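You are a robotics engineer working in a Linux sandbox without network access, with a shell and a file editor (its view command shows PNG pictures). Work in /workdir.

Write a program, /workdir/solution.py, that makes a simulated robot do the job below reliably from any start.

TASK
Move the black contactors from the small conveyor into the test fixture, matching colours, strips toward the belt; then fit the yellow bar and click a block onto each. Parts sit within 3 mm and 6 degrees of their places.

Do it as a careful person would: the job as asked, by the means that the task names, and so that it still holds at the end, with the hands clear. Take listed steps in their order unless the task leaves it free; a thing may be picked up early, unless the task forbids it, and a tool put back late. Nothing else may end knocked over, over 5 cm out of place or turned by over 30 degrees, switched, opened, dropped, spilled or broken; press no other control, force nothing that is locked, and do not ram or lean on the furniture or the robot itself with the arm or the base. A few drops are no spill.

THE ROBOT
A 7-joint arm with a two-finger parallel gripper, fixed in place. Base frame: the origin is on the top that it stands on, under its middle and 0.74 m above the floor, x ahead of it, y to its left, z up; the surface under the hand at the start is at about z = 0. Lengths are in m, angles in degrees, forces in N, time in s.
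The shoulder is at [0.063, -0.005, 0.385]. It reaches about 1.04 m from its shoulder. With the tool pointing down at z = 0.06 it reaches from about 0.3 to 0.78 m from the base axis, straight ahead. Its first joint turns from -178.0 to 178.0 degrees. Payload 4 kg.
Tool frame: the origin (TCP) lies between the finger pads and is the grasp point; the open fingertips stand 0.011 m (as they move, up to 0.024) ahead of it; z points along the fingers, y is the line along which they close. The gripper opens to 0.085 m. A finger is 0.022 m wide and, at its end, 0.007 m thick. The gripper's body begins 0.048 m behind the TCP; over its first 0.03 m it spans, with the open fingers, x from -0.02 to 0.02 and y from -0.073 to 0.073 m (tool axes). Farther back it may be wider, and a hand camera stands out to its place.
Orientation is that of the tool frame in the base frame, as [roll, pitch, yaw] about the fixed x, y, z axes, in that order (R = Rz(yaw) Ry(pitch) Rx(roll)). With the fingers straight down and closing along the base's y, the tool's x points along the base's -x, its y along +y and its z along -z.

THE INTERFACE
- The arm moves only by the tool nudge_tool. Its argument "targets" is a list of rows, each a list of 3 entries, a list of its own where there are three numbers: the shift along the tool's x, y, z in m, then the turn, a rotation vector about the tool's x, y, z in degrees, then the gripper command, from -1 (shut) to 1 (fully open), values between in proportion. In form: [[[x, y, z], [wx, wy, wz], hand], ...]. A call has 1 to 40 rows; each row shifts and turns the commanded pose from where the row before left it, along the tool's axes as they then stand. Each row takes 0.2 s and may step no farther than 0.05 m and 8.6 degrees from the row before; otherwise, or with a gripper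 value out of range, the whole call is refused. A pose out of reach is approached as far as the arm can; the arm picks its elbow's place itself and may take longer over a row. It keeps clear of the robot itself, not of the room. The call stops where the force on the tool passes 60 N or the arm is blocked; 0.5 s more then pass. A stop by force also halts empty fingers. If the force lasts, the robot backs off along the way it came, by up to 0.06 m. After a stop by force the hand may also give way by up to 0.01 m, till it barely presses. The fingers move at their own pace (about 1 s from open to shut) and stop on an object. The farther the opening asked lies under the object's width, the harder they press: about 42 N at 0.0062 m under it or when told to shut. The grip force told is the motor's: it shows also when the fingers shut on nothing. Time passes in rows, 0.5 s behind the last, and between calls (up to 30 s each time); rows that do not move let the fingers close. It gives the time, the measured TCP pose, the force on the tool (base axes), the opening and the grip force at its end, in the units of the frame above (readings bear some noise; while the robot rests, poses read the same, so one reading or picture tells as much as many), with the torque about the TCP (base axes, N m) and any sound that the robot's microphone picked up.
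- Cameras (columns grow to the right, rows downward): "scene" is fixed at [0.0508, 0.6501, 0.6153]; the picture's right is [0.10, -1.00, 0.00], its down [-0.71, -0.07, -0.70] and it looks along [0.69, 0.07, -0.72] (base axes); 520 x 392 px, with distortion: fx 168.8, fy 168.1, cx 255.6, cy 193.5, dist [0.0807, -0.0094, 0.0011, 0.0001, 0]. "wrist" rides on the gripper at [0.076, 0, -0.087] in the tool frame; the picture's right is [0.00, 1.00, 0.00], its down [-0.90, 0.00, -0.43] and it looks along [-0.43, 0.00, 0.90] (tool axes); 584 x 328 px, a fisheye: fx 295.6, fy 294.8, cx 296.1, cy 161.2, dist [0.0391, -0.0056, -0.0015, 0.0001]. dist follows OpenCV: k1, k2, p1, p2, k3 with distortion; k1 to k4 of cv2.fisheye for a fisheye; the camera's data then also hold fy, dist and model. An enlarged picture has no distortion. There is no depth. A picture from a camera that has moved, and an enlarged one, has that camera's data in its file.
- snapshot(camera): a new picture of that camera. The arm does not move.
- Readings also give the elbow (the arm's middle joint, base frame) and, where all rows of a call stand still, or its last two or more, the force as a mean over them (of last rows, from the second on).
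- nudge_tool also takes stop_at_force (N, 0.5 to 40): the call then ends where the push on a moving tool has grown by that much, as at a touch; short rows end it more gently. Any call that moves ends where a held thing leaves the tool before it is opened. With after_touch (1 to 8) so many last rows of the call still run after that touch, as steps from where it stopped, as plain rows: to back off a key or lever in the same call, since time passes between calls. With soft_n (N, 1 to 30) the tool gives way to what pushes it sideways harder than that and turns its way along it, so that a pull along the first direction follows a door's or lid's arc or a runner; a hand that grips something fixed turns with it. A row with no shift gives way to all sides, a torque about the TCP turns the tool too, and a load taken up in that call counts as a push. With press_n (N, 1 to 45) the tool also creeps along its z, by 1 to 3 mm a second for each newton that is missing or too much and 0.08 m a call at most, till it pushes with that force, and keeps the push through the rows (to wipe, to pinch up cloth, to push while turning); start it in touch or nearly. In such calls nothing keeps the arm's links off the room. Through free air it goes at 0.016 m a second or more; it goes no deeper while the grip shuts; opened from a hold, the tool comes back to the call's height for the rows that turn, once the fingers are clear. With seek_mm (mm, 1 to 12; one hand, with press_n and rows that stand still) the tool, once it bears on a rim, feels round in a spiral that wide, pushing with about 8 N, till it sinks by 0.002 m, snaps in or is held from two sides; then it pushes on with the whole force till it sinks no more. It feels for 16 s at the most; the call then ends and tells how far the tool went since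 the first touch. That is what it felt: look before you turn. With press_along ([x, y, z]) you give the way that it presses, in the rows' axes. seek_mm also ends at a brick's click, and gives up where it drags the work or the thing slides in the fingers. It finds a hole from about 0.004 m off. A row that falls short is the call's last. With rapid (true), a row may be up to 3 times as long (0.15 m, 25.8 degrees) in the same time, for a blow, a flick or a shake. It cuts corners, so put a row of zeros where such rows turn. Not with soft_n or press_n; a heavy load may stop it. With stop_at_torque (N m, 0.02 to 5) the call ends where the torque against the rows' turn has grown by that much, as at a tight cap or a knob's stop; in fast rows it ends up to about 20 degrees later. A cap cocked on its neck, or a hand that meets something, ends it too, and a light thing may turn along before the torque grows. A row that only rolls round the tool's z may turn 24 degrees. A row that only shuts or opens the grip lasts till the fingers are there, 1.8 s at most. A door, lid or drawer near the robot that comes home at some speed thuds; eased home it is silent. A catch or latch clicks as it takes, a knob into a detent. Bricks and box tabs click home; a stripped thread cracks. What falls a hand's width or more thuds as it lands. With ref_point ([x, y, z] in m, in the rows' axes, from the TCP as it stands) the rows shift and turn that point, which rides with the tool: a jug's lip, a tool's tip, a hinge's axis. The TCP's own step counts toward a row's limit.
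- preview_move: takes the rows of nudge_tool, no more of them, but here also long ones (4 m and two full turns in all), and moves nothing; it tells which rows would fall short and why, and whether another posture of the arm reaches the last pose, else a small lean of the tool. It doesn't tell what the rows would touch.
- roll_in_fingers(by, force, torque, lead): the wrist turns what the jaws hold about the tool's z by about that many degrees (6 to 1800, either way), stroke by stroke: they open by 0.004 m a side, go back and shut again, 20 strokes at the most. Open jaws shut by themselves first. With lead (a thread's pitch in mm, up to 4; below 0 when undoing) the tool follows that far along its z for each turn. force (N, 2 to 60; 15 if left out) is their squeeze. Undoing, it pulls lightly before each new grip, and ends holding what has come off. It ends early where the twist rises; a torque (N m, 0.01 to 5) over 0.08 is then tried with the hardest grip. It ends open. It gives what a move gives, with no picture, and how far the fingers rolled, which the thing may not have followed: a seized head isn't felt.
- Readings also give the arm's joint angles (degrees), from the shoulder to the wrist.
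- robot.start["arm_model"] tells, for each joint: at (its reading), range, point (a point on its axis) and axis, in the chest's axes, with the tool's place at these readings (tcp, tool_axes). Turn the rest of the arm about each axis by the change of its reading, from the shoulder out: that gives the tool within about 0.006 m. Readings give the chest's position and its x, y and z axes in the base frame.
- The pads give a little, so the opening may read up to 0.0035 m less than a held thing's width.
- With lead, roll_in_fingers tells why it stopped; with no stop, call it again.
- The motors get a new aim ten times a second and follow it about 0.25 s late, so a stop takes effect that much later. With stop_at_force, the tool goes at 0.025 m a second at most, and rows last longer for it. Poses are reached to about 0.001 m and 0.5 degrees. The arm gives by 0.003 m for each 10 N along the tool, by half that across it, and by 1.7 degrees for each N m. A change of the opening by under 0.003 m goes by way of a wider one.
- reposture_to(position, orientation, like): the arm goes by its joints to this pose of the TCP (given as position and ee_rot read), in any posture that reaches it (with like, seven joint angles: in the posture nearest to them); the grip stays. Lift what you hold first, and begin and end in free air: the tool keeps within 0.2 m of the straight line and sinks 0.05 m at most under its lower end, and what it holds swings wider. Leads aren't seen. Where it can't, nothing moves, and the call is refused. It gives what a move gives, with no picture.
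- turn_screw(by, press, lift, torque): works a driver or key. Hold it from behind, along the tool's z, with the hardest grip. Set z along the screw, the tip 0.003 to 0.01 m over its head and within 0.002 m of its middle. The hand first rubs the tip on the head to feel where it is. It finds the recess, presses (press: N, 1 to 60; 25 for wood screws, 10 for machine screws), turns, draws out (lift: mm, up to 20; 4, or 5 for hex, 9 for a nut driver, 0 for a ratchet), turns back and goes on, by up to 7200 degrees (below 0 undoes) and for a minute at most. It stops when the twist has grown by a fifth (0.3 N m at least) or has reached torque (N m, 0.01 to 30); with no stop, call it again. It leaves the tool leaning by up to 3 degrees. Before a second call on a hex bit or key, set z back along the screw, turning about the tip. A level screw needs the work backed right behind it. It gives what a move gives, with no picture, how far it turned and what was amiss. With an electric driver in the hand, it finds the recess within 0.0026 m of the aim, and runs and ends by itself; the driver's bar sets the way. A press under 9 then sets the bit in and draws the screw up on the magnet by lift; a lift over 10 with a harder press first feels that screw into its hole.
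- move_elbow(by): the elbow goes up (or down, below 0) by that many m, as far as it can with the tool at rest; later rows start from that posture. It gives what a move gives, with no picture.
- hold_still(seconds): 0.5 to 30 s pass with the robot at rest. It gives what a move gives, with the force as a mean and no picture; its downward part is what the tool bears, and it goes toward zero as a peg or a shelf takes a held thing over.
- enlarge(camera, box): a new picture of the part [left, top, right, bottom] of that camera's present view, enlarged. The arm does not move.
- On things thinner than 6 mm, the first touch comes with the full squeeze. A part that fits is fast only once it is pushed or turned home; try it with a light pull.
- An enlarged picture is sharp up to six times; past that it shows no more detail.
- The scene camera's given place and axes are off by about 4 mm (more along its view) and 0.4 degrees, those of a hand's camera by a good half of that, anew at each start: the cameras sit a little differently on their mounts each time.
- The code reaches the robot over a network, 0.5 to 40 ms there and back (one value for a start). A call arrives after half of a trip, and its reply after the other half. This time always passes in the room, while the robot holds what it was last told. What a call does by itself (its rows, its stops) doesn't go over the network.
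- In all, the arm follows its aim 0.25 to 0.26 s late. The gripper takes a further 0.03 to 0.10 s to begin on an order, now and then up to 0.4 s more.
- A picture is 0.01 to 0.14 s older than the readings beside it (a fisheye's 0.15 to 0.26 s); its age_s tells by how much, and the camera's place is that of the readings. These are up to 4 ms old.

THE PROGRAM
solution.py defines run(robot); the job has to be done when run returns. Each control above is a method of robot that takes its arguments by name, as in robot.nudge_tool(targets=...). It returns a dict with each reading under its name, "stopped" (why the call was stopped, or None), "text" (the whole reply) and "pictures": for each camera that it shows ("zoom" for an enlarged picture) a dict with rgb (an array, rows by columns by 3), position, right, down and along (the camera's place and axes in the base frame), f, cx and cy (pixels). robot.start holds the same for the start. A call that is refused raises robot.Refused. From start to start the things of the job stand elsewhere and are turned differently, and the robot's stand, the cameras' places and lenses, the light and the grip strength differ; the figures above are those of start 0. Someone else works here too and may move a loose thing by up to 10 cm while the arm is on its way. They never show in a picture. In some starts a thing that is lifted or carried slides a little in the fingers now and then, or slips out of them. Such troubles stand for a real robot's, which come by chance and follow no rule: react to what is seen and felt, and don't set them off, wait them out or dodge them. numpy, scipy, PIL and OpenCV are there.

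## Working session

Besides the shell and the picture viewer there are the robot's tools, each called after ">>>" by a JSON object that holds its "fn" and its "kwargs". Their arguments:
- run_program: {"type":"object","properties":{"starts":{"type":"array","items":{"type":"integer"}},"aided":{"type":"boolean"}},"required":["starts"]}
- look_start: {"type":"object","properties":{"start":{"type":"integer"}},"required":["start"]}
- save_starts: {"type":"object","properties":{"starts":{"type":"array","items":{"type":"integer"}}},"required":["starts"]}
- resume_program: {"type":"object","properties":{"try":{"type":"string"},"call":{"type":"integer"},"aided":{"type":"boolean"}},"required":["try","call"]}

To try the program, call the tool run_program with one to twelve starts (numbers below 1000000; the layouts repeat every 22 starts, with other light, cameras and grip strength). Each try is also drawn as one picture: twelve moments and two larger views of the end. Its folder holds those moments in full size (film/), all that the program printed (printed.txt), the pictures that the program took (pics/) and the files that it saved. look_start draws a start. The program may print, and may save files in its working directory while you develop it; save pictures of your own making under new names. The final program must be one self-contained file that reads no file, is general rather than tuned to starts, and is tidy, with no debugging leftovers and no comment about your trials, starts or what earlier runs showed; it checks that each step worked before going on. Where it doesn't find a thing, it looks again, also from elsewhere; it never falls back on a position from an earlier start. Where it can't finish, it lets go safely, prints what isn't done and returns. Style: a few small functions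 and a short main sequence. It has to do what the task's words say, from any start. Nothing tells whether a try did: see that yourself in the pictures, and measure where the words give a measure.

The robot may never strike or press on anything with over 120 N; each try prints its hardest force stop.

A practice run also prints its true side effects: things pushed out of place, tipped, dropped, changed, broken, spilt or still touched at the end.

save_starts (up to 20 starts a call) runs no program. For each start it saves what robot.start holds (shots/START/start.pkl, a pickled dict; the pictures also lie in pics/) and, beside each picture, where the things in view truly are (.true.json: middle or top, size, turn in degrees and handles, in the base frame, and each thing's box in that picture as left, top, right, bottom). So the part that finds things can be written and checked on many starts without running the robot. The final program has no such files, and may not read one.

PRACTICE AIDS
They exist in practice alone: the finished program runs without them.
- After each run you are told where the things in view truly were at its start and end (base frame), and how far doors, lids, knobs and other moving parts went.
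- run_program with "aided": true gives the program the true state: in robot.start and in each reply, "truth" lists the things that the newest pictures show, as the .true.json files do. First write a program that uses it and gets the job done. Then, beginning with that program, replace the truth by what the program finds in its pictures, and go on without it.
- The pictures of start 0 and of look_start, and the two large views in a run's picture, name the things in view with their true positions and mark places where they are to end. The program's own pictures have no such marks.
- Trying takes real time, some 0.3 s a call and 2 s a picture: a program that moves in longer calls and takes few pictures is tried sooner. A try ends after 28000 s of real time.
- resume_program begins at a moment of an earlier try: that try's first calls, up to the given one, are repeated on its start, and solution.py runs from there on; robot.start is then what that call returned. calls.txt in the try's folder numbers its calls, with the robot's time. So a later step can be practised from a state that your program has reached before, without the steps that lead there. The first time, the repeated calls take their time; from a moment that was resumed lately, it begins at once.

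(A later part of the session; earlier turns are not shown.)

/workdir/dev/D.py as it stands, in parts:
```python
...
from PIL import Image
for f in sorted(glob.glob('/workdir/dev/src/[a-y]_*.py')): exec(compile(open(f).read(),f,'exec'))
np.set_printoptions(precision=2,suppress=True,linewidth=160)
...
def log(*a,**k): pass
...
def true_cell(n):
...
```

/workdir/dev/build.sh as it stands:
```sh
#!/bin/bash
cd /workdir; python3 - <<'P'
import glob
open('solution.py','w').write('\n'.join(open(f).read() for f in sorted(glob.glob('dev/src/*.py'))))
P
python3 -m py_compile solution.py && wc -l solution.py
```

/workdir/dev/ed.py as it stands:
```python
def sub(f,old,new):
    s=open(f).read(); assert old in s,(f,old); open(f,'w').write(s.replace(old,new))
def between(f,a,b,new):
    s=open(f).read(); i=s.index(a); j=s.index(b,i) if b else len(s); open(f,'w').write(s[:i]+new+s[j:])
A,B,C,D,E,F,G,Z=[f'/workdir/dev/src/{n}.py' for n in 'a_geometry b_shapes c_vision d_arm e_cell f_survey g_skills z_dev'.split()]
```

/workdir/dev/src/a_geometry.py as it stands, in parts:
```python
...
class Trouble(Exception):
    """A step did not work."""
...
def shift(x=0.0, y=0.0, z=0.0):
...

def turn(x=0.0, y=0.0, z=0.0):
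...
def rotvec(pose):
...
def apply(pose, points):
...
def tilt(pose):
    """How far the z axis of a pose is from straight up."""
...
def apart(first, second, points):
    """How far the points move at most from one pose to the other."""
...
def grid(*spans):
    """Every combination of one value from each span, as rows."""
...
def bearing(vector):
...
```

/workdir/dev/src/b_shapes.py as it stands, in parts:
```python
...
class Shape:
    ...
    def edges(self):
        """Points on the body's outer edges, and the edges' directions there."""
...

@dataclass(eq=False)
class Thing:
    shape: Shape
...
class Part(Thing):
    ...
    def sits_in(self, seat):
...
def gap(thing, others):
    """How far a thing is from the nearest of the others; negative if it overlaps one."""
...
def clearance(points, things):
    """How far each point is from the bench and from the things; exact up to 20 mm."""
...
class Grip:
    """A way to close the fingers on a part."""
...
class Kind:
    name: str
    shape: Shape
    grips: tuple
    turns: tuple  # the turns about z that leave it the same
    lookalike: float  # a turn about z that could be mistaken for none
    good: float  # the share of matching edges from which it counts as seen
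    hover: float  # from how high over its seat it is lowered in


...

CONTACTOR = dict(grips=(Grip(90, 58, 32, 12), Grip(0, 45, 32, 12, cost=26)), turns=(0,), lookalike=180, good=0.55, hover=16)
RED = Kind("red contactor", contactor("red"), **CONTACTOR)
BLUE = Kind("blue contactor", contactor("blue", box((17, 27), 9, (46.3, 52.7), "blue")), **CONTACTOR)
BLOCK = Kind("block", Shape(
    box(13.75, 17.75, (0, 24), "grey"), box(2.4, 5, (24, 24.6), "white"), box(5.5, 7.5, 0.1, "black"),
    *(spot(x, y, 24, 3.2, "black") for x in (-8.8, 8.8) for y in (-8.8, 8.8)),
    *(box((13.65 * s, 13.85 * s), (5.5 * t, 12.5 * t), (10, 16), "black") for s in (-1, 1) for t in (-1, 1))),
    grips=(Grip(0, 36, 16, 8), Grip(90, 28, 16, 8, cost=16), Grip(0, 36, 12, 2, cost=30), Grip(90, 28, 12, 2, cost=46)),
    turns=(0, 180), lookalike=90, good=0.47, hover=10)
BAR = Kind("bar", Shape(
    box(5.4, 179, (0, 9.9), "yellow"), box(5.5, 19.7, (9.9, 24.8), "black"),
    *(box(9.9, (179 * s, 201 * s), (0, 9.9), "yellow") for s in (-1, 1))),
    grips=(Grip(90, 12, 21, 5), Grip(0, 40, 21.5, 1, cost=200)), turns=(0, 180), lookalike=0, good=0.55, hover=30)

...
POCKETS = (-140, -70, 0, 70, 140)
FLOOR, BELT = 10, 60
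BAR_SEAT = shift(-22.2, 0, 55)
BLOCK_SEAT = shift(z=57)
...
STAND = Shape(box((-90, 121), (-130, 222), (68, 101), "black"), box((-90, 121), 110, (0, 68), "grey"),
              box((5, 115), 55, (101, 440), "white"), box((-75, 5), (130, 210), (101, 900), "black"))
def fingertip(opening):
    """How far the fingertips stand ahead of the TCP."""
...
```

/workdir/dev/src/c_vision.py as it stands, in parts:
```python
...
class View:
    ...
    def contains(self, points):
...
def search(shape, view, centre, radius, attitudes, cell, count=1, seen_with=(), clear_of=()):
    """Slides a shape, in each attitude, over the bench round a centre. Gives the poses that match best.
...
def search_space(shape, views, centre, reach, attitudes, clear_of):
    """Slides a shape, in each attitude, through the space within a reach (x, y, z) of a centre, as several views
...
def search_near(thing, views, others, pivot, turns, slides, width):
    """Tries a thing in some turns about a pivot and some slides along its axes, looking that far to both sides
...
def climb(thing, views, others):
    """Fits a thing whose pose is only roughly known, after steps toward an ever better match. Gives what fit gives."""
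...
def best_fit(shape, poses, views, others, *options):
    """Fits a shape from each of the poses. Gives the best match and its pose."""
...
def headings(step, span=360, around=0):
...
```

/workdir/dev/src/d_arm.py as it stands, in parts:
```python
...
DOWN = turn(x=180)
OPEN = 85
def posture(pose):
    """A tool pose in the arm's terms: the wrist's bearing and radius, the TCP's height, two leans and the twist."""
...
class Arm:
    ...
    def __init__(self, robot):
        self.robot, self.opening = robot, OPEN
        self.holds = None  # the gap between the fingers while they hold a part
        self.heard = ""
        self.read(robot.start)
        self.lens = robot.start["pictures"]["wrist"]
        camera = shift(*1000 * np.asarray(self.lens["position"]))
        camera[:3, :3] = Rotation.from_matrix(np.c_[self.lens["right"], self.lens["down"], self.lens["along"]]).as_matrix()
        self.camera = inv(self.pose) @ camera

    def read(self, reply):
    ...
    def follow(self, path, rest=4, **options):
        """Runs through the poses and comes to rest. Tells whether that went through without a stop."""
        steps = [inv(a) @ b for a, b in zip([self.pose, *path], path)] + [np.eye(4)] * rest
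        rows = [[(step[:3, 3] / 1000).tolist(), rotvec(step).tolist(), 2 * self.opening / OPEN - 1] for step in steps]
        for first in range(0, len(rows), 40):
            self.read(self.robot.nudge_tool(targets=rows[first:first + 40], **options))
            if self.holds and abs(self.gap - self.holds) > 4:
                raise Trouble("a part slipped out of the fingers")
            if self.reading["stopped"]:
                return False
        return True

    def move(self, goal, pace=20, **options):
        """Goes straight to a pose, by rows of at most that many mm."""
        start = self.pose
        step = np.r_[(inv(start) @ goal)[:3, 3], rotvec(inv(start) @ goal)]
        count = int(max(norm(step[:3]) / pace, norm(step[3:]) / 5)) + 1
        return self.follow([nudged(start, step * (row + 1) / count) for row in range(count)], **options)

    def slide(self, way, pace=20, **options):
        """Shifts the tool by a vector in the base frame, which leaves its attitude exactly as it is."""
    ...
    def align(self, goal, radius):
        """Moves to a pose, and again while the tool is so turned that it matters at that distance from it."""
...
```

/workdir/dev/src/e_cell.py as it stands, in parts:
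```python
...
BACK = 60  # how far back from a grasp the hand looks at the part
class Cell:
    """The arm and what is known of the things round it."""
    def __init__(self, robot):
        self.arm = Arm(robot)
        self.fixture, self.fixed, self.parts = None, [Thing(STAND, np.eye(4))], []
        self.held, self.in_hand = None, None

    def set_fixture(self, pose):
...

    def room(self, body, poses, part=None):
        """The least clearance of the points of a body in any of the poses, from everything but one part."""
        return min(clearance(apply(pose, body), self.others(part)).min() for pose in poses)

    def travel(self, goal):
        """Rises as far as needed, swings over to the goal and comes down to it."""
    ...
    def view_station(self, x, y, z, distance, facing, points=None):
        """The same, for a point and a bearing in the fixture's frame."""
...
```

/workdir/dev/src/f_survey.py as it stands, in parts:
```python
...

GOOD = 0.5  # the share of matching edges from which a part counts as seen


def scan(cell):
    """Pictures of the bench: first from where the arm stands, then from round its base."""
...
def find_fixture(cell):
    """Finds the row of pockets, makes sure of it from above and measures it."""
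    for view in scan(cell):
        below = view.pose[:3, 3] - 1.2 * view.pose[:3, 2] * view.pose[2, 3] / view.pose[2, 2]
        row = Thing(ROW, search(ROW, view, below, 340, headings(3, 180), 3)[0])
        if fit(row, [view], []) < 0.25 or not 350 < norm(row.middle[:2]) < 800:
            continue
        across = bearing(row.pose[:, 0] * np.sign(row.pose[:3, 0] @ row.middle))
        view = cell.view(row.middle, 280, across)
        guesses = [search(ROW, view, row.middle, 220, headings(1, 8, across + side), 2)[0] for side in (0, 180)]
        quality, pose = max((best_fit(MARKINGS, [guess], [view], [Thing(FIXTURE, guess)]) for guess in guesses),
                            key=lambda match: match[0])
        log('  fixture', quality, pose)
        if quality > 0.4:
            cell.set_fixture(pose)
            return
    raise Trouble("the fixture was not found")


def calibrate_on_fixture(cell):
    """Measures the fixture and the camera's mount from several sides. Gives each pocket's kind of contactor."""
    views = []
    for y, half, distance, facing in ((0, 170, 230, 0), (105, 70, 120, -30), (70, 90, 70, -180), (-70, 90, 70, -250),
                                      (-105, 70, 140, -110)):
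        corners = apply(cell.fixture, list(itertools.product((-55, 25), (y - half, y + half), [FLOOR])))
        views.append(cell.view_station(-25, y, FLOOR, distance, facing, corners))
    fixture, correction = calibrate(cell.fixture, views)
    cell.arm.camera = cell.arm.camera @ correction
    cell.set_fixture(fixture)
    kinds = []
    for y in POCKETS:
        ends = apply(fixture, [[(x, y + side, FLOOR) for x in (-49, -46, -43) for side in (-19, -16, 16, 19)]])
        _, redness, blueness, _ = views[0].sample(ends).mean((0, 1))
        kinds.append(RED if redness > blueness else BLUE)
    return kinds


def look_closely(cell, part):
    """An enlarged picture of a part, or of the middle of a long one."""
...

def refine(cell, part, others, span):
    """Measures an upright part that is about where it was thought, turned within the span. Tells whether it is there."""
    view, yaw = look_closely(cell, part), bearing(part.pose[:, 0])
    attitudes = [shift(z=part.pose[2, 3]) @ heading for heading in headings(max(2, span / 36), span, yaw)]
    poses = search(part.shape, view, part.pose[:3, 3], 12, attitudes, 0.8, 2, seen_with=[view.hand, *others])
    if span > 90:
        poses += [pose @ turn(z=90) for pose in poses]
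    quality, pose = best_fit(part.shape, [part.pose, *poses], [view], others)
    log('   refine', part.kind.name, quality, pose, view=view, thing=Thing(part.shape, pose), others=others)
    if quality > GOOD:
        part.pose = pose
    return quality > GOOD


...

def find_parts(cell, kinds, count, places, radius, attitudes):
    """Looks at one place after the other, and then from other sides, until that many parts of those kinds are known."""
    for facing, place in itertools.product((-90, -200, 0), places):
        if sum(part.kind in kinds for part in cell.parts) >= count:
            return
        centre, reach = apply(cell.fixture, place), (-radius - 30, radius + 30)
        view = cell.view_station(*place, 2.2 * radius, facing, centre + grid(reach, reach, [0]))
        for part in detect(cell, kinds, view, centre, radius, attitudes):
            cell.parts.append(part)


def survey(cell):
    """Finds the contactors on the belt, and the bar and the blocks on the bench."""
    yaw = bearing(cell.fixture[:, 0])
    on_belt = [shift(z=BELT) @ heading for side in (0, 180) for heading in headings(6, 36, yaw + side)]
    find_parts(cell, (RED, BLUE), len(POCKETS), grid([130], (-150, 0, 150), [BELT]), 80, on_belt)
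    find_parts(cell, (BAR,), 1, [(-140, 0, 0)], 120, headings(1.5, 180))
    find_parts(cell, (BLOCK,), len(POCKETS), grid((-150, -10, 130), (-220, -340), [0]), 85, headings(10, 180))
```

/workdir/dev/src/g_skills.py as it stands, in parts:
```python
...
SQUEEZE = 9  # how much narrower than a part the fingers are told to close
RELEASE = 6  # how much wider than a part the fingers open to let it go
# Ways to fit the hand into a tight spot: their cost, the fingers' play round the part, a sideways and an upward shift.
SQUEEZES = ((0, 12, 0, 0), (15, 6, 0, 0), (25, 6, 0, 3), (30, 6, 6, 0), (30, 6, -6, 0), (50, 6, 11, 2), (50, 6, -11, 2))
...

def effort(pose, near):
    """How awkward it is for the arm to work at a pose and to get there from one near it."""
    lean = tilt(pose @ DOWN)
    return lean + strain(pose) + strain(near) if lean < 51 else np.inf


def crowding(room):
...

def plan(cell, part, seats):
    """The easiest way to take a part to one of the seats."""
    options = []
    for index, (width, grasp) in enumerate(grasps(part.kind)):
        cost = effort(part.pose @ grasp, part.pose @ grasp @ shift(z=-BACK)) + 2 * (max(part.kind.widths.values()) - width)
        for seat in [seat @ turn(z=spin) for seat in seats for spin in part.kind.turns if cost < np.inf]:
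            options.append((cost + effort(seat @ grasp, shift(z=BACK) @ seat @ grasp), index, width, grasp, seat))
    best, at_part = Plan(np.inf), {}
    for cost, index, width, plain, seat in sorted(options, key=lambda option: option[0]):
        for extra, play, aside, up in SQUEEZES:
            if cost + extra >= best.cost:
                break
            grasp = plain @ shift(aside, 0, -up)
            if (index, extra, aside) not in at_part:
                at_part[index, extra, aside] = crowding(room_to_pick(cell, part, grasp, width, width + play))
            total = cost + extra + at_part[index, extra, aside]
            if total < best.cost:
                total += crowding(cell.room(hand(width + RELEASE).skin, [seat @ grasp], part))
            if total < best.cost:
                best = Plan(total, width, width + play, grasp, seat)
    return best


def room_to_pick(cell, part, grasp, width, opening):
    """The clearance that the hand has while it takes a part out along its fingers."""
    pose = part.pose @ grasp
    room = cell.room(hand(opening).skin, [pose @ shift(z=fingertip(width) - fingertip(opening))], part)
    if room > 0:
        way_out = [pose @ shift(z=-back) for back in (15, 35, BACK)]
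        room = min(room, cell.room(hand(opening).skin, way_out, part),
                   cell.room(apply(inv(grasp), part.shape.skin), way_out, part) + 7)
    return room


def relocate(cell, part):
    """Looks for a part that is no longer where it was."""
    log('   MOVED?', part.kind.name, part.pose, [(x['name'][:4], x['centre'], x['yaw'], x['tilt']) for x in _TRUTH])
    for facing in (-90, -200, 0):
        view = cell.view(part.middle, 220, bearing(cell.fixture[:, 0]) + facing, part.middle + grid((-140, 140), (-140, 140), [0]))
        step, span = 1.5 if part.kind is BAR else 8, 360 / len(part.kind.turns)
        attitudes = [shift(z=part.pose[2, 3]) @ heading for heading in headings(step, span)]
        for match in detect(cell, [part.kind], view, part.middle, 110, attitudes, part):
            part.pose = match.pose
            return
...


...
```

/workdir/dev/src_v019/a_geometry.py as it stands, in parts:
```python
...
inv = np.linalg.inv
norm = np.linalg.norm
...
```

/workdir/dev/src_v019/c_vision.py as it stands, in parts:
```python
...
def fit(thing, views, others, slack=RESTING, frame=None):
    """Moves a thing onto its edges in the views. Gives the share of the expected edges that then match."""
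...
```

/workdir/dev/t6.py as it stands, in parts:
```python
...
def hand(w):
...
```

```bash
cd /workdir && cat > /tmp/e2.py <<'E'
import sys; sys.path.insert(0,'/workdir/dev')
from ed import *
sub(B,'''    grips: tuple
    turns''','''    grips: tuple
    faces: tuple  # the turns from upright that lay it on another face
    turns''')
between(B,'CONTACTOR = dict','RED = Kind','''SIDES = (turn(y=90), turn(y=-90), turn(x=90), turn(x=-90))
CONTACTOR = dict(grips=(Grip(90, 58, 32, 12), Grip(0, 45, 32, 12, cost=26)), faces=SIDES,
                 turns=(0,), lookalike=180, good=0.55, hover=16)
''')
sub(B,'''    turns=(0, 180), lookalike=90''','''    faces=(*SIDES, turn(x=180)), turns=(0, 180), lookalike=90''')
sub(B,'''cost=200)), turns=(0, 180)''','''cost=200)), faces=SIDES[:2],
    turns=(0, 180)''')

sub(D,'''        self.heard = ""
''','''        self.earlier = None  # about where the tool was a second before its last move ended
        self.heard = ""
''')
between(D,'        steps = [inv(a)','    def move','''        path = [self.pose, *path]
        steps = [inv(a) @ b for a, b in zip(path, path[1:])] + [np.eye(4)] * rest
        rows = [[(step[:3, 3] / 1000).tolist(), rotvec(step).tolist(), 2 * self.opening / OPEN - 1] for step in steps]
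        for first in range(0, len(rows), 40):
            self.read(self.robot.nudge_tool(targets=rows[first:first + 40], **options))
            if self.holds and abs(self.gap - self.holds) > 4:
                reached = np.argmin([norm((pose - self.pose)[:3, 3]) for pose in path])
                self.holds, self.earlier = None, path[max(0, reached - 5)]
                raise Trouble("a part slipped out of the fingers")
            if self.reading["stopped"]:
                return False
        return True

''')
sub(D,'''        self.earlier = None  # about where the tool was a second before its last move ended
''','''        self.earlier = None  # where the tool was shortly before a part was missed from the fingers
''')

sub(E,'''        self.fixture, self.fixed, self.parts = None, [Thing(STAND, np.eye(4))], []
        self.held, self.in_hand = None, None
''','''        self.fixture = None
        self.fixed = [Thing(STAND, np.eye(4))]  # the furniture, and the parts that are fitted for good
        self.parts = []  # the other parts
        self.held, self.in_hand = None, None  # the part that was taken up, and its pose in the tool's frame
''')

sub(F,'''GOOD = 0.5  # the share of matching edges from which a part counts as seen


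''','''WORK_AREA = (-230, -420, 0), (160, 220, 0)  # the corners, in the fixture's frame, of where parts are looked for


''')
sub(F,'''list(itertools.product((-55, 25), (y - half, y + half), [FLOOR]))''','''grid((-55, 25), (y - half, y + half), [FLOOR])''')
between(F,'def refine','def find_parts','''def refine(cell, part, span=12):
    """Measures a part that is about where it was thought, turned within the span. Tells whether it is there."""
    view, others, place = look_closely(cell, part), cell.others(part), part.pose[:3, 3]
    attitudes = [heading @ shift(*-place[:2]) @ part.pose for heading in headings(max(2, span / 36), span)]
    poses = search(part.shape, view, place, 12, attitudes, 0.8, 2, seen_with=[view.hand, *others])
    poses += [part.pose, *(pose @ turn(z=part.kind.lookalike) for pose in poses)]
    quality, pose = best_fit(part.shape, poses, [view], others)
    log('   refine', part.kind.name, quality, pose, view=view, thing=Thing(part.shape, pose), others=others)
    if quality > part.kind.good:
        part.pose = pose
    return quality > part.kind.good


def detect(cell, kinds, view, centre, radius, attitudes):
    """Yields the unknown parts of those kinds that the picture shows round a centre, the best match first."""
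    matches = [Part(kind, pose) for kind in kinds
               for pose in search(kind.shape, view, centre, radius, attitudes, 1.2, 4, clear_of=cell.others())]
    qualities = {match: fit(match, [view], cell.others()) for match in matches}
    log('   window', sorted(np.round(list(qualities.values()), 2).tolist())[::-1])
    for match in sorted(matches, key=qualities.get, reverse=True):
        whole = view.contains(apply(match.pose, match.shape.corners.clip(-30, 30))).all()
        if qualities[match] > 0.27 and whole and gap(match, cell.others()) > -8:
            if refine(cell, match, 180 if match.kind is BLOCK else 12) and gap(match, cell.others()) > -4:
                yield match


''')
between(F,'def find_parts',None,'''def find_parts(cell, kinds, count, places, radius, attitudes):
    """Looks at one place after the other, and then from other sides, until that many parts of those kinds are known."""
    for facing, place in itertools.product((-90, -200, 0), places):
        if sum(isinstance(thing, Part) and thing.kind in kinds for thing in cell.others()) >= count:
            return
        centre, reach = apply(cell.fixture, place), (-radius - 30, radius + 30)
        view = cell.view_station(*place, 2.2 * radius, facing, centre + grid(reach, reach, [0]))
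        for part in detect(cell, kinds, view, centre, radius, attitudes):
            cell.parts.append(part)


def survey(cell):
    """Finds the contactors on the belt, and the bar and the blocks on the bench, as far as they are not known."""
    yaw = bearing(cell.fixture[:, 0])
    on_belt = [shift(z=BELT) @ heading for side in (0, 180) for heading in headings(6, 36, yaw + side)]
    find_parts(cell, (RED, BLUE), len(POCKETS), grid([130], (-150, 0, 150), [BELT]), 80, on_belt)
    find_parts(cell, (BAR,), 1, [(-140, 0, 0)], 120, headings(1.5, 180))
    find_parts(cell, (BLOCK,), len(POCKETS), grid((-150, -10, 130), (-220, -340), [0]), 85, headings(10, 180))


# ---------------------------------------------------------------- strays

def look_round(cell, centre, distance):
    """Enlarged pictures of a place from three sides, as far as the hand gets there."""
    views, reach = [], (-0.6 * distance, 0.6 * distance)
    for facing in (-90, -210, 30):
        try:
            views.append(cell.view(centre, distance, bearing(cell.fixture[:, 0]) + facing, centre + grid(reach, reach, [0])))
        except Trouble:
            continue
    return views


def sightings(cell, kind, centre, reach, distance):
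    """Looks for a part of that kind, lying in any way within a reach of a centre. Gives the likeliest ones,
    each with how well it matches, the best first."""
    views, others, sketch = look_round(cell, centre, distance), cell.others(), kind.shape.sketch
    tips = [turn(*tip) for tip in 22 * np.r_[np.zeros((1, 2)), np.eye(2), -np.eye(2)]]
    attitudes = [heading @ tip @ face for face in (turn(), *kind.faces) for tip in tips for heading in headings(20)]
    parts, points = [], sketch.edges[0]
    for pose in search_space(sketch, views, centre, np.array(reach), attitudes, others) if views else []:
        novel = all(apart(pose, part.pose @ turn(z=spin), points) > 0.45 * sketch.radius for part in parts for spin in kind.turns)
        if len(parts) < 6 and novel and clearance(apply(pose, points), others).min() > -10:
            parts.append(Part(kind, pose))
    matches = sorted(((climb(part, views, others), part) for part in parts), key=lambda match: -match[0])
    for quality, part in matches[:3]:
        log('   sighting', distance, kind.name, quality, part.pose, gap(part, others), view=views[0], thing=part, others=others)
    return [(quality, part) for quality, part in matches if gap(part, others) > -5]


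def find_stray(cell, lost):
    """Looks for a part round the place where it was lost, and then farther off. Gives it, or None."""
    start = apply(inv(cell.fixture), lost.middle)
    places = np.clip(start + sorted(grid(*[(0, -150, 150)] * 2, [0]), key=norm), *WORK_AREA)
    best, found, tried = lost.kind.good, None, []
    for place in apply(cell.fixture, places):
        for _, guess in sightings(cell, lost.kind, place + [0, 0, 58], (90, 90, 52), 230)[:3]:
            if all(norm(guess.middle - middle) > 12 for middle in tried):
                tried.append(guess.middle)
                for quality, part in sightings(cell, lost.kind, guess.middle, (20, 20, 20), 90)[:1]:
                    if quality > best:
                        best, found = quality, part
            if best > lost.kind.good + 0.05:
                return found
    return found


def take_stock(cell):
    """Looks at each part whose place is in doubt, and searches for those that are no longer there."""
    lost = []
    for part in [part for part in cell.parts if part.in_doubt]:
        cell.view(part.middle, 100, bearing(cell.fixture[:, 0]) - 180)
        part.in_doubt = False
        if not refine(cell, part):
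            lost.append(part)
    cell.parts = [part for part in cell.parts if part not in lost]
    cell.lost += lost
    while cell.lost:
        part = find_stray(cell, cell.lost.pop(0))
        cell.parts[:0] = [part] if part else []
''')
sub(E,'''        self.held, self.in_hand = None, None  #''','''        self.lost = []  # parts to search for, each where it was last
        self.held, self.in_hand = None, None  #''')

between(G,'@dataclass\nclass Plan','def effort','''# Places on the bench, in the fixture's frame, where a part may be stood for a better grip.
PARKING = np.r_[grid((-170, -120), (-100, 0, 100), [0]), grid((-120, -40, 40), (-290, -350), [0])]


@dataclass
class Plan:
    cost: float
    width: float = 0
    opening: float = 0
    grasp: np.ndarray = None  # the tool's pose in the part's frame
    goal: np.ndarray = None  # the pose that the part is taken to


def grasps(kind):
    """The ways to grip a part, each with the tool's pose in its frame."""
    for grip, side, lean in itertools.product(kind.grips, (0, 180), range(-180, 180, 5)):
        yield grip, (shift(z=grip.pivot) @ turn(z=grip.closing + side) @ turn(y=lean) @ DOWN
                     @ shift(z=grip.depth - fingertip(grip.width)))


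''')
between(G,'def plan(','def room_to_pick','''def plan(cell, part, goals):
    """The easiest way to take a part to one of the poses, of which the earlier ones are preferred."""
    options = []
    for index, (grip, grasp) in enumerate(grasps(part.kind)):
        cost = grip.cost + effort(part.pose @ grasp, part.pose @ grasp @ shift(z=-BACK))
        for (rank, goal), spin in itertools.product(enumerate(goals), part.kind.turns if cost < np.inf else ()):
            goal = goal @ turn(z=spin)
            total = cost + RANK * rank / len(goals) + effort(goal @ grasp, shift(z=BACK) @ goal @ grasp)
            options.append((total, index, grip.width, grasp, goal))
    best, at_part = Plan(np.inf), {}
    for cost, index, width, plain, goal in sorted(options, key=lambda option: option[0]):
        for extra, play, aside, up in SQUEEZES:
            if cost + extra >= best.cost:
                break
            grasp = plain @ shift(aside, 0, -up)
            if (index, extra, aside) not in at_part:
                at_part[index, extra, aside] = crowding(room_to_pick(cell, part, grasp, width, width + play))
            total = cost + extra + at_part[index, extra, aside]
            if total < best.cost:
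                total += crowding(cell.room(hand(width + RELEASE).skin, [goal @ grasp], part))
            if total < best.cost:
                best = Plan(total, width, width + play, grasp, goal)
    return best


''')
sub(G,'# Ways to fit','RANK = 60\n# Ways to fit')
between(G,'def relocate',None,'''def parking(cell, part):
    """Free poses on the bench that bring a part upright, or onto a side if it is upside down; the nearest first."""
    faces = [turn()] if tilt(part.pose) < 135 else SIDES[::2]
    attitudes = [heading @ shift(z=-apply(face, part.shape.corners)[:, 2].min()) @ face for face in faces for heading in headings(90)]
    things = [Thing(part.shape, cell.fixture @ shift(*place) @ attitude) for place in PARKING for attitude in attitudes]
    free = [thing for thing in things if gap(thing, cell.others(part)) > 25]
    return [thing.pose for thing in sorted(free, key=lambda thing: norm(thing.middle - part.middle))]


def pick(cell, part, way):
    """Makes sure that a part is where it was thought, grips it and takes it up."""
    arm, before = cell.arm, part.pose
    log('  plan', part.kind.name, way.cost, way.width, way.opening, tilt(part.pose @ way.grasp @ DOWN), posture(part.pose @ way.grasp)[5], tilt(way.goal @ way.grasp @ DOWN), posture(way.goal @ way.grasp)[5], inv(cell.fixture) @ way.goal)
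    arm.opening = way.opening
    cell.travel(part.pose @ way.grasp @ shift(z=-BACK))
    if not refine(cell, part) or apart(before, part.pose, part.shape.corners.clip(-30, 30)) > 5:
        raise Trouble(f"a {part.kind.name} is not where it was")
    goal = part.pose @ way.grasp
    arm.move(goal @ shift(z=-40), rest=2)
    free = arm.slide((goal - arm.pose)[:3, 3], pace=5, rest=2, stop_at_force=8)
    if free:
        arm.grip(way.width - SQUEEZE)
    log('  gripped', arm.gap, inv(goal) @ arm.pose)
    if abs(arm.gap - way.width) > 4 or not free:
        arm.grip(way.opening)
        arm.move(goal @ shift(z=-BACK))
        raise Trouble(f"the fingers did not get hold of a {part.kind.name}")
    miss = (inv(arm.pose) @ goal)[:3, 3]
    cell.held, cell.in_hand, arm.holds, arm.heard = part, shift(miss[0], 0, miss[2]) @ inv(way.grasp), arm.gap, ""
    arm.move(arm.pose @ shift(z=-BACK), pace=12)


def measure_in_hand(cell):
    """Measures how the held part sits between the fingers."""
    arm = cell.arm
    part, pivot = Part(cell.held.kind, arm.pose @ cell.in_hand), arm.pose @ shift(z=12)
    view, others = look_closely(cell, part), cell.others(cell.held)
    for reach, swing in ((8, 10), (20, 40)):
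        steps, pitches = range(-reach, reach + 1), [turn(y=pitch) for pitch in range(-swing, swing + 1, 2)]
        poses = search_near(part, [view], others, pivot, pitches, grid(steps, [0], steps), 0.7)
        quality, pose = best_fit(part.shape, [part.pose, *poses[:5]], [view], others, GRIPPED, pivot)
        log('  in hand', part.kind.name, quality, inv(pivot) @ pose @ inv(part.pose) @ pivot, view=view, thing=Thing(part.shape, pose), others=others)
        if quality > part.kind.good:
            cell.in_hand = inv(arm.pose) @ pose
            return
    raise Trouble(f"the {part.kind.name} is not seen between the fingers")


def press_in(cell, seat):
    """Lowers the held part until it bears, and feels for the way in if it stops short. Tells whether it is home."""
    arm = cell.arm

    def height():
        return (arm.pose @ cell.in_hand - seat)[2, 3]

    def home():
        log('  down', inv(seat) @ arm.pose @ cell.in_hand, arm.reading['wrist_force'], arm.heard, arm.gap, str(arm.reading['stopped'])[:50])
        return "snap" in arm.heard if cell.held.kind is BLOCK else height() < 1.5

    arm.slide((0, 0, -height() - 14), pace=2.5, rest=0, stop_at_force=14)
    if home():
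        return True
    arm.follow([], rest=3, press_n=15, seek_mm=4, press_along=(-arm.pose[2, :3]).tolist())
    return home()


def let_go(cell):
    """Opens the fingers and lifts the hand off the part."""
    arm = cell.arm
    cell.held.pose = arm.pose @ cell.in_hand
    cell.held = arm.holds = None
    arm.grip(arm.gap + RELEASE + 0.5)
    arm.move(shift(z=BACK) @ arm.pose, pace=15)


def set_down(cell, pose):
    """Stands the held part at a pose that needs no care, by lowering it until it bears."""
    part = cell.held
    cell.travel(shift(z=25) @ pose @ inv(cell.in_hand))
    cell.arm.slide((0, 0, -45), pace=2.5, rest=0, stop_at_force=6)
    log('  set down', inv(pose) @ cell.arm.pose @ cell.in_hand)
    let_go(cell)
    part.pose, part.in_doubt = pose, True


def insert(cell, seat):
    """Fits the held part into a seat and lets it go."""
    arm, part = cell.arm, cell.held
    cell.travel(shift(z=part.kind.hover + 10) @ seat @ inv(cell.in_hand))
    for _ in range(3):
        measure_in_hand(cell)
        arm.align(shift(z=part.kind.hover) @ seat @ inv(cell.in_hand), part.shape.radius)
        log('  hover', inv(seat) @ arm.pose @ cell.in_hand)
        arm.slide((*(seat - arm.pose @ cell.in_hand)[:2, 3], 0), rest=0)
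        if press_in(cell, seat):
            break
        arm.move(shift(z=part.kind.hover + 5) @ seat @ inv(cell.in_hand), pace=8)
    else:
        raise Trouble(f"a {part.kind.name} does not go into its place")
    let_go(cell)
    part.pose = seat
    if part.kind is BLOCK:
        cell.settle(part)
    else:
        part.in_doubt = not refine(cell, part)
        log('  placed', inv(seat) @ part.pose)
''')
sub(E,'''    def room(self''','''    def settle(self, part):
        """Notes that a part is fitted for good."""
        self.parts.remove(part)
        self.fixed.append(part)

    def room(self''')
open('/workdir/dev/src/h_main.py','w').write('''# ---------------------------------------------------------------- the job

def vacant(cell, seats):
    """The seats that no part is known to sit in."""
    return [seat for seat in seats if not any(isinstance(thing, Part) and thing.sits_in(seat) for thing in cell.others())]


def advance(cell, seats):
    """Takes the next part that can be gripped to a vacant seat, or first to the bench for a better grip."""
    for part in cell.parts:
        goals = [seat.pose for seat in vacant(cell, seats) if seat.kind is part.kind]
        if not goals or any(part.sits_in(seat) for seat in seats):
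            continue
        for finish, poses in ((insert, goals if tilt(part.pose) < 50 else []), (set_down, parking(cell, part))):
            way = plan(cell, part, poses)
            if way.cost < np.inf:
                cell.handled = part
                pick(cell, part, way)
                return finish(cell, way.goal)
    survey(cell)
    raise Trouble("no part can be gripped")


def recover(cell):
    """After trouble: frees the hand, and doubts the places of the parts round it."""
    arm, part = cell.arm, cell.held
    for other in cell.parts:
        other.in_doubt |= norm((other.middle - arm.pose[:3, 3])[:2]) < 120
    if part and arm.holds:
        set_down(cell, part.pose)
    elif part:
        cell.held, part.pose = None, arm.earlier @ cell.in_hand
        cell.parts.remove(part)
        cell.lost.append(part)


def fill(cell, seats):
    """Brings a part into each of the seats, whatever slips or is moved on the way."""
    troubled = False
    for _ in range(8 + 3 * len(seats)):
        try:
            if troubled:
                recover(cell)
            troubled = False
            take_stock(cell)
            if not vacant(cell, seats):
                return
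            advance(cell, seats)
        except Trouble as trouble:
            print(f"Trying again: {trouble}.")
            log('TROUBLE', trouble, cell.arm.pose)
            troubled = True
    raise Trouble("too many attempts failed")


def complete(cell, seats):
    """Fills the seats, and looks once more at all that sits in them."""
    fill(cell, seats)
    seated = [part for part in cell.parts if any(part.sits_in(seat) for seat in seats)]
    for part in seated:
        part.in_doubt = True
    fill(cell, seats)
    for part in [part for part in cell.parts if any(part.sits_in(seat) for seat in seats)]:
        cell.settle(part)


def withdraw(cell):
    """Puts back what the hand still holds, and lifts the hand clear."""
    if cell.arm.holds:
        set_down(cell, cell.held.pose)
    cell.arm.opening = OPEN
    cell.arm.slide((0, 0, max(0, 220 - cell.arm.pose[2, 3])))


def run(robot):
    cell, steps = Cell(robot), ["loading the contactors", "fitting the bar", "clicking on the blocks"]
    try:
        find_fixture(cell)
        kinds = calibrate_on_fixture(cell)
        log('fixture', cell.fixture, cell.arm.camera, [kind.name for kind in kinds])
        survey(cell)
        cell.parts.sort(key=lambda part: norm(part.middle))
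        pockets = [Part(kind, cell.fixture @ shift(0, y, FLOOR)) for y, kind in zip(POCKETS, kinds)][::-1]
        for seats in pockets, [Part(BAR, cell.fixture @ BAR_SEAT)], [Part(BLOCK, pocket.pose @ BLOCK_SEAT) for pocket in pockets]:
            complete(cell, seats)
            print(f"Done: {steps.pop(0)}.")
    except (Trouble, robot.Refused) as trouble:
        print(f"Not done: {', '.join(steps)} ({trouble}).")
    withdraw(cell)
''')
E
python3 /tmp/e2.py && dev/build.sh && cat > dev/t33.py <<'E'
from D import *
RANK=float(sys.argv[1]); order=sys.argv[2]
tot=[]
for n in range(20):
    cell=true_cell(n); out=[]; t=time.time()
    cell.parts.sort(key=lambda part: norm(part.middle)*(1 if order=='near' or part.kind is not BLOCK else -1))
    pockets = [Part(kind, cell.fixture @ shift(0, y, FLOOR)) for y, kind in zip(POCKETS, (BLUE,RED,RED,BLUE,RED))][::-1]
    for seats in pockets, [Part(BAR, cell.fixture @ BAR_SEAT)], [Part(BLOCK, pocket.pose @ BLOCK_SEAT) for pocket in pockets]:
        for _ in seats:
            for part in cell.parts:
                goals=[seat.pose for seat in vacant(cell, seats) if seat.kind is part.kind]
                if not goals: continue
                P=plan(cell,part,goals)
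                if P.cost<np.inf:
                    k=[i for i,g in enumerate(goals) if norm((g-P.goal)[:3,3])<1][0]; cost=P.cost-RANK*k/len(goals); tot.append(cost)
                    if cost>80: out.append(f'{part.kind.name[:3]}:{cost:.0f}/{P.width}+{P.opening-P.width}/{tilt(part.pose@P.grasp@DOWN):.0f}')
                    part.pose=P.goal; cell.settle(part); break
                out.append(f'{part.kind.name[:3]}:FAIL{(inv(cell.fixture)@part.pose)[:2,3].round()}')
    print(n,' '.join(out),round(time.time()-t))
print(len(tot),np.mean(tot),np.percentile(tot,[90,97,100]))
E
export OMP_NUM_THREADS=1; (python3 dev/t33.py 60 near > /tmp/a.txt 2>&1 &); python3 dev/t33.py 60 far; sleep 5; cat /tmp/a.txt
```

```text
1247 solution.py
0 red:80/58+12/20 3
1  3
2  3
3  3
4  3
5 red:82/58+6/20 4
6  3
7  3
8  3
9  3
10  3
11 red:101/58+6/20 3
12  3
13 red:129/58+6/25 blo:92/28+6/10 4
14  3
15  3
16  3
17 blo:173/28+6/20 5
18 blo:81/28+6/20 3
19  3
220 22.97861523075769 [ 55.81  77.98 172.89]
0 red:80/58+12/20 3
1  3
2  3
3 blo:89/28+12/15 3
4  3
5 red:82/58+6/20 blo:89/36+12/15 3
6  2
7  3
8  3
9  3
10  3
11 red:101/58+6/20 3
12  3
13 red:129/58+6/25 blo:92/28+6/10 4
14  3
15  3
16  3
17 blo:173/28+6/20 4
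18 blo:92/36+6/30 3
19  3
220 23.109796989108105 [ 62.06  84.78 172.89]
```

```bash
cd /workdir && cat > /tmp/e3.py <<'E'
import sys; sys.path.insert(0,'/workdir/dev')
from ed import *
H='/workdir/dev/src/h_main.py'
sub(H,'''                cell.handled = part
''','')
sub(H,'''for a better grip."""
    for part in cell.parts:''','''for a better grip.
    Tells whether there was one."""
    for part in cell.parts:''')
sub(H,'''                return finish(cell, way.goal)
    survey(cell)
    raise Trouble("no part can be gripped")
''','''                finish(cell, way.goal)
                return True
    return False
''')
between(H,'def fill','def complete','''def fill(cell, seats):
    """Brings a part into each of the seats, whatever slips or is moved on the way."""
    troubled, surveys = False, 0
    for _ in range(8 + 3 * len(seats)):
        try:
            if troubled:
                recover(cell)
            troubled = False
            take_stock(cell)
            if not vacant(cell, seats):
                return
            if not advance(cell, seats):
                if surveys == 2:
                    break
                surveys += 1
                survey(cell)
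                for part in cell.parts:
                    part.in_doubt = True
        except Trouble as trouble:
            print(f"Trying again: {trouble}.")
            log('TROUBLE', trouble, cell.arm.pose)
            troubled = True
    raise Trouble(f"a place for a {vacant(cell, seats)[0].kind.name} stays empty")


''')
sub(F,'cell.view(part.middle, 100,','cell.view(part.middle, 120,')
sub(F,'''        if fit(row, [view], []) < 0.25 or''','''        log('  row', fit(copy.copy(row), [view], []), row.pose)
        if fit(row, [view], []) < 0.25 or''')
E
python3 /tmp/e3.py && dev/build.sh; export OMP_NUM_THREADS=1; (python3 dev/t33.py 0 near > /tmp/a.txt 2>&1 &); python3 dev/t33.py 30 near | tail -22 | grep ":\|\[" ; sleep 5; grep ":\|\[" /tmp/a.txt
```

```text
1254 solution.py
0 red:80/58+12/20 3
3 blo:89/28+12/15 4
5 red:82/58+6/20 blo:89/36+12/15 4
11 red:101/58+6/20 3
13 red:129/58+6/25 blo:92/28+6/10 4
17 blo:173/28+6/20 5
18 blo:92/36+6/30 3
220 23.891615170926286 [ 62.06  84.78 172.89]
0 red:80/58+12/20 3
3 blo:89/28+12/15 4
5 red:82/58+6/20 blo:89/36+12/15 4
11 red:101/58+6/20 3
13 red:129/58+6/25 blo:92/28+6/10 4
17 blo:173/28+6/20 5
18 blo:92/36+6/30 3
220 24.67343335274447 [ 62.06  84.78 172.89]
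```

```bash
cd /workdir && cat > /tmp/e4.py <<'E'
import sys; sys.path.insert(0,'/workdir/dev')
from ed import *
H='/workdir/dev/src/h_main.py'
sub(H,'''    raise Trouble(f"a place for a {vacant(cell, seats)[0].kind.name} stays empty")''','''    raise Trouble("not every place could be filled")''')
sub(G,'RANK = 60\n','')
sub(G,'RANK * rank','30 * rank')
E
python3 /tmp/e4.py && dev/build.sh
```

```text
1253 solution.py
```

>>> {"fn": "run_program", "kwargs": {"starts": [1,2,4,9,13,17], "aided": true}}

```text
start 1: the program ran to its end; ended at 784 s after 280 calls; force stops 0; side effects: none; picture: runs/020_start1/film.png
truly, at the start (base frame, m): low volt contactor middle [0.538, -0.056, 0.091], turned -134.0 degrees; mini contactor middle [0.596, 0.002, 0.091], turned -137.0 degrees; low volt contactor middle [0.663, 0.067, 0.091], turned 49.0 degrees; mini contactor middle [0.712, 0.118, 0.091], turned -134.0 degrees; mini contactor middle [0.773, 0.176, 0.091], turned 42.0 degrees; clamping bar middle [0.552, 0.292, 0.013], turned -138.0 degrees; auxiliary block middle [0.353, 0.114, 0.012], turned -136.0 degrees; auxiliary block middle [0.255, 0.134, 0.012], turned -113.0 degrees; auxiliary block middle [0.38, 0.033, 0.012], turned -41.0 degrees; auxiliary block middle [0.434, -0.035, 0.012], turned -140.0 degrees; auxiliary block middle [0.473, -0.153, 0.012], turned -130.0 degrees; contact carrier middle [0.2, -0.316, 0.017], turned -133.0 degrees; copper coil middle [0.14, -0.256, 0.012], turned -130.0 degrees; upper housing middle [0.14, -0.419, 0.018], turned -138.0 degrees; magnet core middle [0.087, -0.203, 0.015], turned -139.0 degrees; lower housing middle [0.02, -0.291, 0.023], turned -132.0 degrees
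truly, at the end (base frame, m): low volt contactor middle [0.636, 0.225, 0.041], turned -135.0 degrees; mini contactor middle [0.685, 0.274, 0.041], turned -135.0 degrees; low volt contactor middle [0.487, 0.076, 0.041], turned -135.0 degrees; mini contactor middle [0.586, 0.175, 0.041], turned -135.0 degrees; mini contactor middle [0.536, 0.125, 0.041], turned -135.0 degrees; clamping bar middle [0.57, 0.191, 0.067], turned -135.0 degrees; auxiliary block middle [0.636, 0.225, 0.079], turned -135.0 degrees; auxiliary block middle [0.685, 0.274, 0.079], turned 45.0 degrees; auxiliary block middle [0.586, 0.175, 0.079], turned -135.0 degrees; auxiliary block middle [0.536, 0.125, 0.079], turned -135.0 degrees; auxiliary block middle [0.487, 0.076, 0.079], turned -135.0 degrees; leaflet middle [0.784, -0.045, 0.243], turned -135.0 degrees
Trying again: a part slipped out of the fingers.
Done: loading the contactors.
Done: fitting the bar.
Trying again: the fingers did not get hold of a block.
Done: clicking on the blocks.

start 2: the program ran to its end; ended at 568 s after 217 calls; force stops 0; side effects: none; picture: runs/020_start2/film.png
truly, at the start (base frame, m): low volt contactor middle [0.538, -0.056, 0.091], turned -134.0 degrees; mini contactor middle [0.593, -0.002, 0.091], turned -129.0 degrees; low volt contactor middle [0.649, 0.056, 0.091], turned 39.0 degrees; mini contactor middle [0.712, 0.118, 0.091], turned -134.0 degrees; mini contactor middle [0.772, 0.18, 0.091], turned 47.0 degrees; clamping bar middle [0.499, 0.236, 0.013], turned -135.0 degrees; auxiliary block middle [0.332, 0.143, 0.012], turned -122.0 degrees; auxiliary block middle [0.224, 0.038, 0.012], turned -125.0 degrees; auxiliary block middle [0.402, -0.03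, 0.012], turned -76.0 degrees; auxiliary block middle [0.369, 0.03, 0.012], turned -132.0 degrees; auxiliary block middle [0.344, -0.11, 0.012], turned -133.0 degrees
truly, at the end (base frame, m): low volt contactor middle [0.635, 0.225, 0.041], turned -135.0 degrees; mini contactor middle [0.684, 0.274, 0.041], turned -135.0 degrees; low volt contactor middle [0.487, 0.076, 0.041], turned -135.0 degrees; mini contactor middle [0.585, 0.176, 0.041], turned -135.0 degrees; mini contactor middle [0.536, 0.126, 0.041], turned -135.0 degrees; clamping bar middle [0.57, 0.191, 0.067], turned -135.0 degrees; auxiliary block middle [0.536, 0.126, 0.079], turned 45.0 degrees; auxiliary block middle [0.684, 0.274, 0.079], turned 45.0 degrees; auxiliary block middle [0.487, 0.076, 0.079], turned -135.0 degrees; auxiliary block middle [0.585, 0.176, 0.079], turned 45.0 degrees; auxiliary block middle [0.635, 0.225, 0.079], turned -135.0 degrees; leaflet middle [0.788, -0.037, 0.243], turned -134.0 degrees
Done: loading the contactors.
Done: fitting the bar.
Done: clicking on the blocks.

start 4: the program ran to its end; ended at 396 s after 154 calls; force stops 0; side effects: none; picture: runs/020_start4/film.png
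truly, at the start (base frame, m): low volt contactor middle [0.42, 0.341, 0.091], turned -89.0 degrees; mini contactor middle [0.42, 0.423, 0.091], turned -91.0 degrees; low volt contactor middle [0.42, 0.505, 0.091], turned 91.0 degrees; mini contactor middle [0.421, 0.584, 0.091], turned -91.0 degrees; mini contactor middle [0.42, 0.669, 0.091], turned 89.0 degrees; clamping bar middle [0.188, 0.621, 0.013], turned -90.0 degrees; auxiliary block middle [0.173, 0.351, 0.012], turned -49.0 degrees; auxiliary block middle [0.207, 0.231, 0.012], turned -62.0 degrees; auxiliary block middle [0.276, 0.268, 0.012], turned -26.0 degrees; auxiliary block middle [0.226, 0.163, 0.012], turned -110.0 degrees; auxiliary block middle [0.475, 0.222, 0.012], turned -122.0 degrees
truly, at the end (base frame, m): low volt contactor middle [0.289, 0.609, 0.041], turned -90.0 degrees; mini contactor middle [0.29, 0.538, 0.041], turned -89.0 degrees; low volt contactor middle [0.42, 0.505, 0.091], turned 91.0 degrees; mini contactor middle [0.289, 0.678, 0.041], turned -90.0 degrees; mini contactor middle [0.42, 0.669, 0.091], turned 89.0 degrees; clamping bar middle [0.188, 0.621, 0.013], turned -90.0 degrees; auxiliary block middle [0.173, 0.351, 0.012], turned -49.0 degrees; auxiliary block middle [0.207, 0.231, 0.012], turned -62.0 degrees; auxiliary block middle [0.276, 0.268, 0.012], turned -26.0 degrees; auxiliary block middle [0.226, 0.163, 0.012], turned -110.0 degrees; auxiliary block middle [0.475, 0.222, 0.012], turned -122.0 degrees; leaflet middle [0.59, 0.53, 0.243], turned -90.0 degrees
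Not done: loading the contactors, fitting the bar, clicking on the blocks (not every place could be filled).

start 9: the program ran to its end; ended at 639 s after 259 calls; force stops 0; side effects: none; picture: runs/020_start9/film.png
truly, at the start (base frame, m): low volt contactor middle [0.423, 0.347, 0.091], turned -89.0 degrees; mini contactor middle [0.416, 0.413, 0.091], turned -91.0 degrees; low volt contactor middle [0.421, 0.522, 0.091], turned 89.0 degrees; mini contactor middle [0.42, 0.587, 0.091], turned -89.0 degrees; mini contactor middle [0.416, 0.659, 0.091], turned 92.0 degrees; clamping bar middle [0.138, 0.532, 0.013], turned -84.0 degrees; auxiliary block middle [0.157, 0.279, 0.012], turned -79.0 degrees; auxiliary block middle [0.232, 0.158, 0.012], turned -74.0 degrees; auxiliary block middle [0.241, 0.266, 0.012], turned -30.0 degrees; auxiliary block middle [0.337, 0.292, 0.012], turned -70.0 degrees; auxiliary block middle [0.355, 0.226, 0.012], turned -78.0 degrees; leaflet middle [0.582, 0.521, 0.243], turned -91.0 degrees
truly, at the end (base frame, m): low volt contactor middle [0.29, 0.609, 0.041], turned -90.0 degrees; mini contactor middle [0.289, 0.538, 0.041], turned -90.0 degrees; low volt contactor middle [0.29, 0.398, 0.041], turned -90.0 degrees; mini contactor middle [0.29, 0.678, 0.041], turned -90.0 degrees; mini contactor middle [0.29, 0.468, 0.041], turned -90.0 degrees; clamping bar middle [0.268, 0.537, 0.067], turned -90.0 degrees; auxiliary block middle [0.29, 0.468, 0.079], turned -90.0 degrees; auxiliary block middle [0.29, 0.609, 0.079], turned 90.0 degrees; auxiliary block middle [0.29, 0.398, 0.079], turned -90.0 degrees; auxiliary block middle [0.29, 0.678, 0.079], turned -90.0 degrees; auxiliary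 block middle [0.289, 0.538, 0.079], turned -90.0 degrees; leaflet middle [0.582, 0.521, 0.243], turned -91.0 degrees
Done: loading the contactors.
Done: fitting the bar.
Trying again: a part slipped out of the fingers.
Trying again: the fingers did not get hold of a block.
Done: clicking on the blocks.

start 13: the program ran to its end; ended at 381 s after 154 calls; force stops 0; side effects: none; picture: runs/020_start13/film.png
truly, at the start (base frame, m): low volt contactor middle [0.42, 0.341, 0.091], turned -89.0 degrees; mini contactor middle [0.419, 0.413, 0.091], turned -81.0 degrees; low volt contactor middle [0.417, 0.523, 0.091], turned 86.0 degrees; mini contactor middle [0.422, 0.59, 0.091], turned -87.0 degrees; mini contactor middle [0.42, 0.72, 0.091], turned 99.0 degrees; clamping bar middle [0.16, 0.587, 0.013], turned -92.0 degrees; auxiliary block middle [0.163, 0.281, 0.012], turned -109.0 degrees; auxiliary block middle [0.146, 0.202, 0.012], turned -61.0 degrees; auxiliary block middle [0.193, 0.349, 0.012], turned 16.0 degrees; auxiliary block middle [0.284, 0.266, 0.012], turned -126.0 degrees; auxiliary block middle [0.402, 0.242, 0.012], turned -112.0 degrees; contact carrier middle [0.365, -0.082, 0.017], turned -88.0 degrees; copper coil middle [0.28, -0.082, 0.012], turned -85.0 degrees
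truly, at the end (base frame, m): low volt contactor middle [0.29, 0.609, 0.041], turned -90.0 degrees; mini contactor middle [0.29, 0.538, 0.041], turned -90.0 degrees; low volt contactor middle [0.417, 0.523, 0.091], turned 86.0 degrees; mini contactor middle [0.29, 0.678, 0.041], turned -90.0 degrees; mini contactor middle [0.42, 0.72, 0.091], turned 99.0 degrees; clamping bar middle [0.16, 0.587, 0.013], turned -92.0 degrees; auxiliary block middle [0.163, 0.281, 0.012], turned -109.0 degrees; auxiliary block middle [0.146, 0.202, 0.012], turned -61.0 degrees; auxiliary block middle [0.193, 0.349, 0.012], turned 16.0 degrees; auxiliary block middle [0.284, 0.266, 0.012], turned -126.0 degrees; auxiliary block middle [0.402, 0.242, 0.012], turned -112.0 degrees; leaflet middle [0.585, 0.523, 0.243], turned -90.0 degrees
Not done: loading the contactors, fitting the bar, clicking on the blocks (not every place could be filled).

start 17: the program ran to its end; ended at 1054 s after 305 calls; force stops 0; side effects: none; picture: runs/020_start17/film.png
truly, at the start (base frame, m): low volt contactor middle [0.42, 0.341, 0.091], turned -89.0 degrees; mini contactor middle [0.418, 0.429, 0.091], turned -88.0 degrees; low volt contactor middle [0.42, 0.505, 0.091], turned 91.0 degrees; mini contactor middle [0.42, 0.578, 0.091], turned -93.0 degrees; mini contactor middle [0.42, 0.669, 0.091], turned 89.0 degrees; clamping bar middle [0.158, 0.549, 0.013], turned -105.0 degrees; auxiliary block middle [0.213, 0.29, 0.012], turned -112.0 degrees; auxiliary block middle [0.128, 0.215, 0.012], turned -82.0 degrees; auxiliary block middle [0.354, 0.28, 0.012], turned -32.0 degrees; auxiliary block middle [0.208, 0.22, 0.012], turned -82.0 degrees; auxiliary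 block middle [0.306, 0.176, 0.012], turned -73.0 degrees; contact carrier middle [0.365, -0.082, 0.017], turned -88.0 degrees; upper housing middle [0.395, -0.197, 0.018], turned -93.0 degrees; copper coil middle [0.28, -0.082, 0.012], turned -85.0 degrees
truly, at the end (base frame, m): low volt contactor middle [0.289, 0.608, 0.041], turned -90.0 degrees; mini contactor middle [0.29, 0.538, 0.041], turned -90.0 degrees; low volt contactor middle [0.29, 0.398, 0.041], turned -90.0 degrees; mini contactor middle [0.29, 0.678, 0.041], turned -90.0 degrees; mini contactor middle [0.29, 0.468, 0.041], turned -90.0 degrees; clamping bar middle [0.268, 0.537, 0.067], turned -90.0 degrees; auxiliary block middle [0.29, 0.398, 0.079], turned -90.0 degrees; auxiliary block middle [0.29, 0.678, 0.079], turned 89.0 degrees; auxiliary block middle [0.29, 0.538, 0.079], turned -90.0 degrees; auxiliary block middle [0.289, 0.608, 0.079], turned 90.0 degrees; auxiliary block middle [0.29, 0.468, 0.079], turned -90.0 degrees; leaflet middle [0.582, 0.536, 0.243], turned -91.0 degrees
Done: loading the contactors.
Done: fitting the bar.
Trying again: a block is not where it was.
Done: clicking on the blocks.
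```

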